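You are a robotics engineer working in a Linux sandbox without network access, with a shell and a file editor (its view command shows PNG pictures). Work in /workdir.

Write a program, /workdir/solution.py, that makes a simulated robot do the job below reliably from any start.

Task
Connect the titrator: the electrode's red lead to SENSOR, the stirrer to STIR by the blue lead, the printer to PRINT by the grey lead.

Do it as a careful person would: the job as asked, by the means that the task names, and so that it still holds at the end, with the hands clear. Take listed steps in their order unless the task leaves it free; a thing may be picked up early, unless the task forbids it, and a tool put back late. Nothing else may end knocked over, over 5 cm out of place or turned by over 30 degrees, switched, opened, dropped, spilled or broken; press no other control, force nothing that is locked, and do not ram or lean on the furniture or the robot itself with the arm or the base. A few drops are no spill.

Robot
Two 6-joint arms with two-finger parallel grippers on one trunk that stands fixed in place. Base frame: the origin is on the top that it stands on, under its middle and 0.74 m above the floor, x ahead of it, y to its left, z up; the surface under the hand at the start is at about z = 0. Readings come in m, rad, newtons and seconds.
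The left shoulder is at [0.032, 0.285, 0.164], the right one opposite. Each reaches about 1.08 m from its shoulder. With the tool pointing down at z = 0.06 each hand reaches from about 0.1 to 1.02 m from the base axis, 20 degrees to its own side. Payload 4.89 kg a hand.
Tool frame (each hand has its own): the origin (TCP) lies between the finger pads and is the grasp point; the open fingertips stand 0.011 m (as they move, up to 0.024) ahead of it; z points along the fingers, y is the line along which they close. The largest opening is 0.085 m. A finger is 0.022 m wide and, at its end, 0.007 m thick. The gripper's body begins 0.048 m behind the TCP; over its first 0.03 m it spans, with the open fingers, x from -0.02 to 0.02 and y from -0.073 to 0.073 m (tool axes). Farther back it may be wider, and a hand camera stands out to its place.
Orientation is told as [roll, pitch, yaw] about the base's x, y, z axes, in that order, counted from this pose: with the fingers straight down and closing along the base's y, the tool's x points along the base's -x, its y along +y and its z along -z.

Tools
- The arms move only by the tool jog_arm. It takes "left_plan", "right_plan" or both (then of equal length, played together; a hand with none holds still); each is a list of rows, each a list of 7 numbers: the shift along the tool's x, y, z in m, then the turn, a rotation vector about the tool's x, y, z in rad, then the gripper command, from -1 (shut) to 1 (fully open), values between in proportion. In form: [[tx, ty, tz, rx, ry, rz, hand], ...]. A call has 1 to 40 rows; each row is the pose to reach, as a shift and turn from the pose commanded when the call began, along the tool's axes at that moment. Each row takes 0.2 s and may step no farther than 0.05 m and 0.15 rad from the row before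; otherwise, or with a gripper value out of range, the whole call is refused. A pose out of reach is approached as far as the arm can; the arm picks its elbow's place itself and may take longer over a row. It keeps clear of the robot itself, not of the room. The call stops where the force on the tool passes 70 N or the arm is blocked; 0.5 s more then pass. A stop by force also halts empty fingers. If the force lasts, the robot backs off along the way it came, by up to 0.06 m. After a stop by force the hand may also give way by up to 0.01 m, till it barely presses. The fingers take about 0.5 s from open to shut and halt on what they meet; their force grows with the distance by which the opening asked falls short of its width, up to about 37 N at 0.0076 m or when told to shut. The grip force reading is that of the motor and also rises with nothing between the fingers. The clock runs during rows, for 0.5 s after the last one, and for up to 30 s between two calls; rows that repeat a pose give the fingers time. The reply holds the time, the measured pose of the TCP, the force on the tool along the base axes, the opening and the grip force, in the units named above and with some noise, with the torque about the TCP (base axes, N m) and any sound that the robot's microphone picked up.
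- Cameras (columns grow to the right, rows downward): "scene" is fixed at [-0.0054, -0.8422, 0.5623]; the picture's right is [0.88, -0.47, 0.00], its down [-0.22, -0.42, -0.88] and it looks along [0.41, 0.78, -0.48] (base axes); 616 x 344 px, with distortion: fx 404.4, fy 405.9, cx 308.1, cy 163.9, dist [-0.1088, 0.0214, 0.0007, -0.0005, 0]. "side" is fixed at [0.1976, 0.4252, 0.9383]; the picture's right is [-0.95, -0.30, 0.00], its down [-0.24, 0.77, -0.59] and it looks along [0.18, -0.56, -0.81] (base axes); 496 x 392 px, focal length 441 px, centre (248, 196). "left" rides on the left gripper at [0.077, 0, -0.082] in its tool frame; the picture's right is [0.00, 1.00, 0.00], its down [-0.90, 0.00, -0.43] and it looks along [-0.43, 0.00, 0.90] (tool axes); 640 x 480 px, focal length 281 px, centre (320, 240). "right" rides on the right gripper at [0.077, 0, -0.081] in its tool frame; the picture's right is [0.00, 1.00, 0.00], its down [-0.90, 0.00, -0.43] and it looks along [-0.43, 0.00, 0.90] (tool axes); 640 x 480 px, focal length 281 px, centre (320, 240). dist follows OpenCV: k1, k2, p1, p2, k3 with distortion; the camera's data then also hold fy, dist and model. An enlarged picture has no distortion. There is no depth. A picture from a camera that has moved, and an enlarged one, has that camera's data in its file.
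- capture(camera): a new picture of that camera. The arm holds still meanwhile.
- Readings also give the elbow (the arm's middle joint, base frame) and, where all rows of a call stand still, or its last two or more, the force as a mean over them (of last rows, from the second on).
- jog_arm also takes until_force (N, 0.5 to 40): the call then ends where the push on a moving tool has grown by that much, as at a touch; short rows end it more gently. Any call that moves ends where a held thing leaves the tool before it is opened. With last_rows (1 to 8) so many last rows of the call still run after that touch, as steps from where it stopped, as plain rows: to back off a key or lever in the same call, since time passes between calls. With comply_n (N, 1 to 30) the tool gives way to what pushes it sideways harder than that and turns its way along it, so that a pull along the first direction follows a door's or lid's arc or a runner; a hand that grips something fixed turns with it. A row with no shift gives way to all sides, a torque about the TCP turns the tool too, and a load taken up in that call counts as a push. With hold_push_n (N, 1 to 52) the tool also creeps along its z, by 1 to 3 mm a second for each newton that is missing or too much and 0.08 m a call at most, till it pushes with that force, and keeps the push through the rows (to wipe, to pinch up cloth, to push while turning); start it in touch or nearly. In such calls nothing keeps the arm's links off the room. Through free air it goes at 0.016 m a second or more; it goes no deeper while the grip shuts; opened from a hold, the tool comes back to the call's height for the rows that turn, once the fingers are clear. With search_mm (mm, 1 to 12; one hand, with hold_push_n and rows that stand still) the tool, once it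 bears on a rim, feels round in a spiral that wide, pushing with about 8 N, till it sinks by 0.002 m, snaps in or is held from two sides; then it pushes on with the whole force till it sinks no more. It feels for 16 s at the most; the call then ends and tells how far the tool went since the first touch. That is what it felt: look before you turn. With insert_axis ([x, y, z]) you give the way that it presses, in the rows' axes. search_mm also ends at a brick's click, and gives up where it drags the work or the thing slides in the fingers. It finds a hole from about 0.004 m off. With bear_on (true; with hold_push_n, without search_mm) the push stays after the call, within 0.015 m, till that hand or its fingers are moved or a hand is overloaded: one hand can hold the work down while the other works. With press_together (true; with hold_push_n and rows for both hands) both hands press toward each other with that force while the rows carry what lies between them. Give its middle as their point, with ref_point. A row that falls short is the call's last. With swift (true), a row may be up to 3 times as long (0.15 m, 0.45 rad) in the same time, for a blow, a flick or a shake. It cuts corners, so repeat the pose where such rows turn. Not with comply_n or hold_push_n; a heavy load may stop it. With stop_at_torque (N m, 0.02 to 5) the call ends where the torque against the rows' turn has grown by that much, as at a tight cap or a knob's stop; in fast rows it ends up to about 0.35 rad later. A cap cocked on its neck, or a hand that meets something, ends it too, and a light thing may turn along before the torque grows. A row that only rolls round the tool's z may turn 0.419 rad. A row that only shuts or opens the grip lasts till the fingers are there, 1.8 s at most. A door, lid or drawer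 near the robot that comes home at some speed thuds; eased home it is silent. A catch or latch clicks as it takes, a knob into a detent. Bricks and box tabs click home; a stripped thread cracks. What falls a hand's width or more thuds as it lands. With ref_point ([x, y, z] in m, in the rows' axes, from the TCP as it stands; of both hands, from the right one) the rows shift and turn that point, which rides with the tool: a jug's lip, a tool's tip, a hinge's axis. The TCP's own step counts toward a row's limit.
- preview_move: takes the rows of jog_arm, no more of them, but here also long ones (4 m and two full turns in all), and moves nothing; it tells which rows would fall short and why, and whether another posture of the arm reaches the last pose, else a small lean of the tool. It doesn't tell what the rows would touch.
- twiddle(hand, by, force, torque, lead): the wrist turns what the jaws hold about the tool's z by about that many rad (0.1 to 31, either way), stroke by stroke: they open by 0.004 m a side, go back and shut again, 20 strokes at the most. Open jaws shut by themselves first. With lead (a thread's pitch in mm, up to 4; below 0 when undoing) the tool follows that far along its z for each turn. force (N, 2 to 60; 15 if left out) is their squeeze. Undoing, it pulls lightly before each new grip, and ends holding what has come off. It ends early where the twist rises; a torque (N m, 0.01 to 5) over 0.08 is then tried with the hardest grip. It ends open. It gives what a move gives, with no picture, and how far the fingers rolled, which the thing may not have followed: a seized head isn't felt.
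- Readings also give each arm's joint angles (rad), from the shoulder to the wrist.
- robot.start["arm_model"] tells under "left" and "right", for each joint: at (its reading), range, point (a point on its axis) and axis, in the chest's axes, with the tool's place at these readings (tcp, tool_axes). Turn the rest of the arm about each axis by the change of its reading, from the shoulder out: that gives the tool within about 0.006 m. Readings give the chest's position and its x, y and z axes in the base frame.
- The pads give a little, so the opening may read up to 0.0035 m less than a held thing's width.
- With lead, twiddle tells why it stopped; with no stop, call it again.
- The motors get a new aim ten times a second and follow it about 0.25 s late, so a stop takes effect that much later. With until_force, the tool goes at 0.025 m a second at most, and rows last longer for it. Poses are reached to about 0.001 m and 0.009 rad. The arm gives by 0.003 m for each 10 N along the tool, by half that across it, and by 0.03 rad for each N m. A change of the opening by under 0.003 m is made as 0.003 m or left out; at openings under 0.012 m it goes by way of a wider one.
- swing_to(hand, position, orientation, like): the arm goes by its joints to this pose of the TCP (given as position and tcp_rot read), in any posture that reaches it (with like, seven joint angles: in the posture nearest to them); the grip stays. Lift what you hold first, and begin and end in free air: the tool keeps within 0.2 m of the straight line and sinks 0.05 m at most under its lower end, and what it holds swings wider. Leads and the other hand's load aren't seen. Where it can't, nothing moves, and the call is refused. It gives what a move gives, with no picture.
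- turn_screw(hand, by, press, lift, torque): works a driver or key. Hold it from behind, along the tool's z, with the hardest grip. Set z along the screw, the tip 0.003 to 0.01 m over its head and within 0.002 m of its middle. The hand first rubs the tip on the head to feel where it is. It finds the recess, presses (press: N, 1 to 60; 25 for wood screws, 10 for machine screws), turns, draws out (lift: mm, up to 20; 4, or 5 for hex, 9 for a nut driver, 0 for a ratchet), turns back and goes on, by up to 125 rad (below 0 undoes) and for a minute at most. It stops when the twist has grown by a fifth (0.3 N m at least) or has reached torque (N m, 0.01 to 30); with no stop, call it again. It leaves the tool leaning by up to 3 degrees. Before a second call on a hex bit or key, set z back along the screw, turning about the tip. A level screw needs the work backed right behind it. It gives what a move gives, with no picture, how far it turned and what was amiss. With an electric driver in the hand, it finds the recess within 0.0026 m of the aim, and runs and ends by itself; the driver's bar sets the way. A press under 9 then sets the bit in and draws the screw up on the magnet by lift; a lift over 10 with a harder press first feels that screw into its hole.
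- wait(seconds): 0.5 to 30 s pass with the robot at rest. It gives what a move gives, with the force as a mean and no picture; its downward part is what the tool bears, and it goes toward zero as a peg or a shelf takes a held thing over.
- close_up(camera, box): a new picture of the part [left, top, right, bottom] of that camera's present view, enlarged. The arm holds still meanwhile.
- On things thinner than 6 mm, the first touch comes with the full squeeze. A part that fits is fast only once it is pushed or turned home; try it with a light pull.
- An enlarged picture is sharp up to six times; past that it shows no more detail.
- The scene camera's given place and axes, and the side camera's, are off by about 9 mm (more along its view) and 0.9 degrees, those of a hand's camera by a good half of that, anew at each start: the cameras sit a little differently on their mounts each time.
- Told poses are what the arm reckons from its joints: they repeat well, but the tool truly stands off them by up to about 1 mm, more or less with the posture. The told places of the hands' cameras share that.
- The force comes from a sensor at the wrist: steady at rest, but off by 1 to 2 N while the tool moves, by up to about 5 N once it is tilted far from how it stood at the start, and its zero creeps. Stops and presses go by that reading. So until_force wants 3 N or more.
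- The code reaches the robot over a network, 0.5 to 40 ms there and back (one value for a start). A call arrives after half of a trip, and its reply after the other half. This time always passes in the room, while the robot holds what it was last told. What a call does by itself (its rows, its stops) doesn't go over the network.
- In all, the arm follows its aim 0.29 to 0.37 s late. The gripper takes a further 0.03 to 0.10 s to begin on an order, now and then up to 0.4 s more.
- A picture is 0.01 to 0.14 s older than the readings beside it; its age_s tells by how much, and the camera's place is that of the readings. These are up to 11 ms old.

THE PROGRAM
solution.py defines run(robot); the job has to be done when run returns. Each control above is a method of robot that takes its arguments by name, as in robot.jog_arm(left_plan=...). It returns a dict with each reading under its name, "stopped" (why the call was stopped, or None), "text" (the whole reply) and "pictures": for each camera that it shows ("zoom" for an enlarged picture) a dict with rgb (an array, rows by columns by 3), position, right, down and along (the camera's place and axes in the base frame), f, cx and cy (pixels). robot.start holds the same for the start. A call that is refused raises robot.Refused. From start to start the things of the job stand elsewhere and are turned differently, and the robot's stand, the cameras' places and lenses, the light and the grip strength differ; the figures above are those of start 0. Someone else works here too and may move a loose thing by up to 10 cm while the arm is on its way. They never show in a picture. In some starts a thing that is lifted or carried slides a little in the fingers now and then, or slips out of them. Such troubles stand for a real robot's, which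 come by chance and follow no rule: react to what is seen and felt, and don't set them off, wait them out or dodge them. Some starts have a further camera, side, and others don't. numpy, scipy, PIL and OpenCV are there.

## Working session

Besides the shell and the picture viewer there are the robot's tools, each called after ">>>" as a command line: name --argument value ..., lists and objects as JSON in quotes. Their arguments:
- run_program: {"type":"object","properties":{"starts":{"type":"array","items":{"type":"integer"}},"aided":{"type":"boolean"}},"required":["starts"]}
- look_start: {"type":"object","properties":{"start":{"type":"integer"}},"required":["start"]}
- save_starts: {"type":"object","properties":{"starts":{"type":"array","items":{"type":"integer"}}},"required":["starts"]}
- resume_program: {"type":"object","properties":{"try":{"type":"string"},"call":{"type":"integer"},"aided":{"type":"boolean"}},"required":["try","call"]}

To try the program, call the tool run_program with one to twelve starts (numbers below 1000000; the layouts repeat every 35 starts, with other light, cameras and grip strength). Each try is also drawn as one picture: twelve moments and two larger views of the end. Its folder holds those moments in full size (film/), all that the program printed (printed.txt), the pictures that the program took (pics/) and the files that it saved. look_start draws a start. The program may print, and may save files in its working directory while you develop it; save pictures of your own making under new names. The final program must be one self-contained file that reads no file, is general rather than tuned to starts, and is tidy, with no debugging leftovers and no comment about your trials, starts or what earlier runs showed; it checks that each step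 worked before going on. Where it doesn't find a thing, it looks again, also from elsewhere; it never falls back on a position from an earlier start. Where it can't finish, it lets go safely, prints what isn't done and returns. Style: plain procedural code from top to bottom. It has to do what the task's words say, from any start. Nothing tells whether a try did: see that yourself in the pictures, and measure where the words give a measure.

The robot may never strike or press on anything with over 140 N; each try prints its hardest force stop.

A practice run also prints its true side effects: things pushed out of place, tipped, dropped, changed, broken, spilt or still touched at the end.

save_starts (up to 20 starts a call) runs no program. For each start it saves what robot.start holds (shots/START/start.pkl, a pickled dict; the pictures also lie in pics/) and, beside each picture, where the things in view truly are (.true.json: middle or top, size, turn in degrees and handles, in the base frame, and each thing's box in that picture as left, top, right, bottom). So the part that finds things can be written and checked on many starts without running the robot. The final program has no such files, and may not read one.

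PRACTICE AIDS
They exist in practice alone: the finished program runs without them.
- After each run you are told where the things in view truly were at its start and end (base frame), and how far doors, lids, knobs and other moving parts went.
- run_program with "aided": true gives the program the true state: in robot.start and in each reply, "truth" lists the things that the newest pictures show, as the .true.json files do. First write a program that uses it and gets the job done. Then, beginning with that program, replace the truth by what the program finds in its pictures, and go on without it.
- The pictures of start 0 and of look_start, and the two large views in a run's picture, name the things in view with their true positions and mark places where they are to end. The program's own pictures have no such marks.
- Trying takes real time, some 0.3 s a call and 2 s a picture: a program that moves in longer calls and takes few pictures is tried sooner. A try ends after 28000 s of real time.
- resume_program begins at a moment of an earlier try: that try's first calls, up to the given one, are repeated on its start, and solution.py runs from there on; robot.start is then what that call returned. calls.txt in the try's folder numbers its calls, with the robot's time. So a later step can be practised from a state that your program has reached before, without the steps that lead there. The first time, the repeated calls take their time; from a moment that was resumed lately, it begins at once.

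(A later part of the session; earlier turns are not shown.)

View /workdir/runs/048_start126008/film.png

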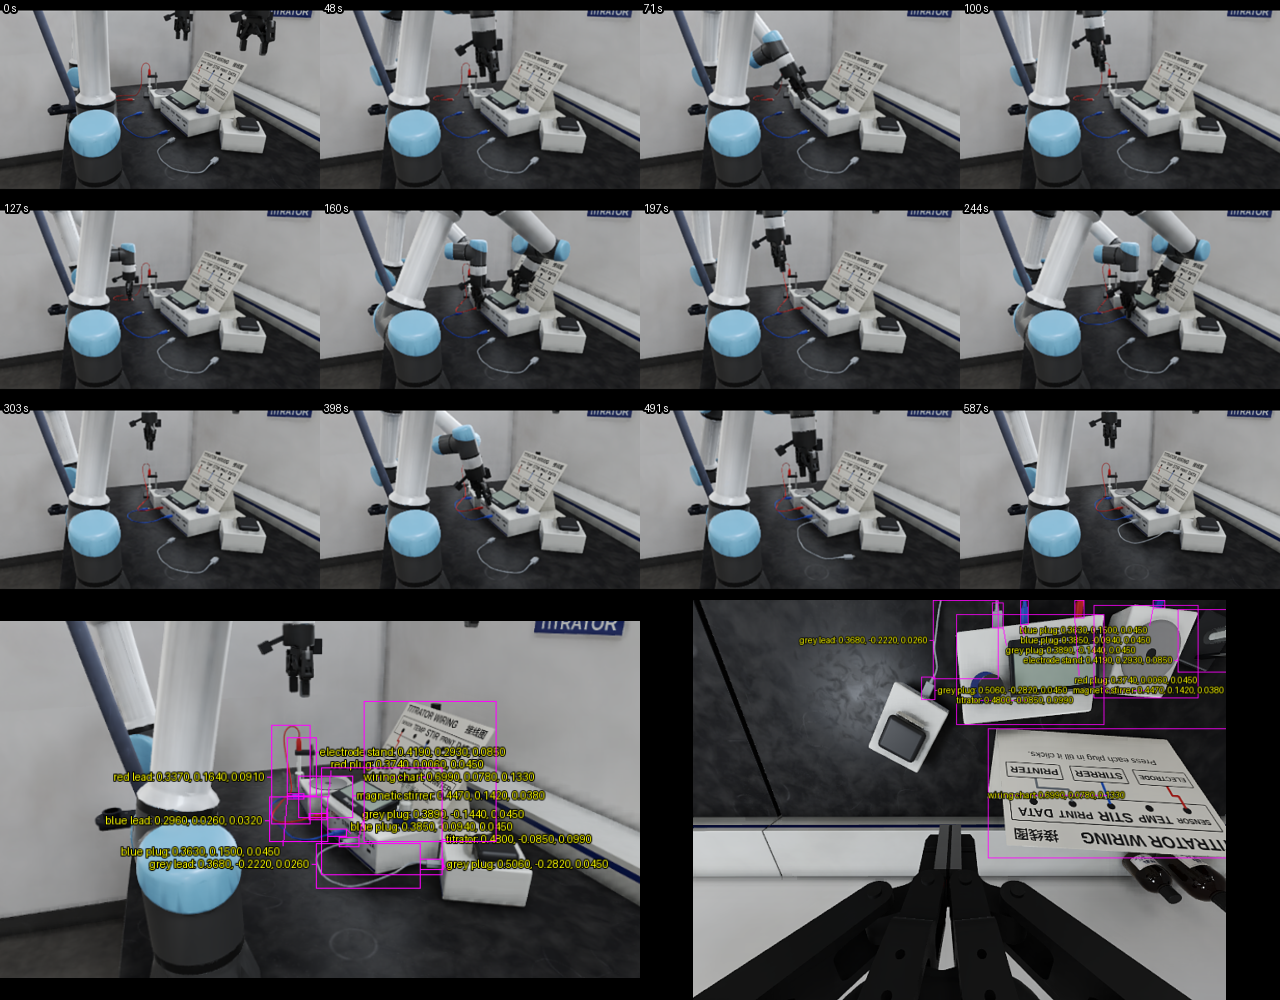

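```bash
cd /workdir && for n in $(ls runs | cut -c1-3 | sort -u); do ds=$(ls -d runs/${n}_*); d=$(echo "$ds" | head -1); echo "$n n=$(echo "$ds" | wc -l) truthInCode=$(grep -c truth $d/solution.py) truthPrinted=$(grep -ciE 'true|truth' $d/printed.txt) notdone=$(grep -lE 'Not done' $(for x in $ds; do echo $x/printed.txt; done) | wc -l) starts=$(echo "$ds" | sed 's/.*start//' | tr '\n' ' ')"; done | tail -32; head -3 runs/029_start40/calls.txt; head -3 runs/047_start70002/calls.txt; ls runs/029_start40 runs/029_start40/pics | head -12; ls runs/047_start70002/pics | head -5
```

```text
018 n=4 truthInCode=8 truthPrinted=0 notdone=0 starts=0 2 29 5 
019 n=1 truthInCode=8 truthPrinted=0 notdone=0 starts=29 
020 n=4 truthInCode=9 truthPrinted=0 notdone=0 starts=13 25 29 4 
021 n=1 truthInCode=9 truthPrinted=0 notdone=0 starts=25 
022 n=3 truthInCode=8 truthPrinted=0 notdone=0 starts=2 25 4 
023 n=6 truthInCode=8 truthPrinted=0 notdone=3 starts=10 14 16 28 34 7 
024 n=1 truthInCode=8 truthPrinted=0 notdone=0 starts=10 
025 n=1 truthInCode=8 truthPrinted=0 notdone=0 starts=10 
026 n=4 truthInCode=8 truthPrinted=0 notdone=0 starts=10 18 34 7 
027 n=10 truthInCode=8 truthPrinted=0 notdone=0 starts=36 41 44 46 47 50 52 54 55 56 
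028 n=10 truthInCode=8 truthPrinted=0 notdone=2 starts=43 50 57 58 59 62 65 66 67 68 
029 n=5 truthInCode=8 truthPrinted=0 notdone=5 starts=40 43 60 62 96 
030 n=2 truthInCode=8 truthPrinted=0 notdone=0 starts=43 62 
031 n=10 truthInCode=8 truthPrinted=0 notdone=0 starts=40 60 63 64 69 70 71 72 73 96 
032 n=12 truthInCode=0 truthPrinted=0 notdone=0 starts=105 106 107 108 109 110 111 112 113 114 115 116 
033 n=1 truthInCode=8 truthPrinted=0 notdone=0 starts=110 
034 n=1 truthInCode=0 truthPrinted=0 notdone=0 starts=110 
035 n=1 truthInCode=0 truthPrinted=2 notdone=0 starts=110 
036 n=12 truthInCode=8 truthPrinted=0 notdone=0 starts=117 118 119 120 121 122 123 124 125 126 127 128 
037 n=12 truthInCode=8 truthPrinted=0 notdone=0 starts=129 130 131 132 133 134 135 136 137 138 139 145 
038 n=12 truthInCode=0 truthPrinted=0 notdone=1 starts=10507 14010 17502 21008 24531 28023 31501 35027 3505 38518 42030 7025 
039 n=1 truthInCode=8 truthPrinted=0 notdone=0 starts=17502 
040 n=1 truthInCode=8 truthPrinted=0 notdone=0 starts=17502 
041 n=1 truthInCode=8 truthPrinted=0 notdone=0 starts=17502 
042 n=10 truthInCode=8 truthPrinted=0 notdone=2 starts=7001 7002 7007 7014 7018 7037 7042 7049 7053 7060 
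043 n=1 truthInCode=8 truthPrinted=0 notdone=1 starts=7002 
044 n=1 truthInCode=8 truthPrinted=0 notdone=0 starts=7001 
045 n=1 truthInCode=8 truthPrinted=0 notdone=1 starts=7002 
046 n=1 truthInCode=8 truthPrinted=0 notdone=0 starts=7002 
047 n=12 truthInCode=0 truthPrinted=0 notdone=0 starts=101529 105027 108533 70002 73501 77007 80518 84025 87514 91005 94504 98016 
048 n=12 truthInCode=0 truthPrinted=0 notdone=0 starts=115500 119003 122506 126008 129509 133010 136511 140012 143513 147015 150517 154019 
049 n=11 truthInCode=0 truthPrinted=0 notdone=0 starts=157520 161021 164522 168023 171524 175026 178528 182030 185531 189032 192534 
1 0.1 s preview_move
2 2.1 s jog_arm
3 3.4 s jog_arm
1 0.1 s preview_move
2 2.1 s jog_arm
3 3.4 s jog_arm
runs/029_start40:
calls.txt
film
film.png
log.txt
pics
printed.txt
solution.py
truth.txt

runs/029_start40/pics:
000_left.json
000_left.json
000_left.png
000_right.json
000_right.png
000_scene.json
```

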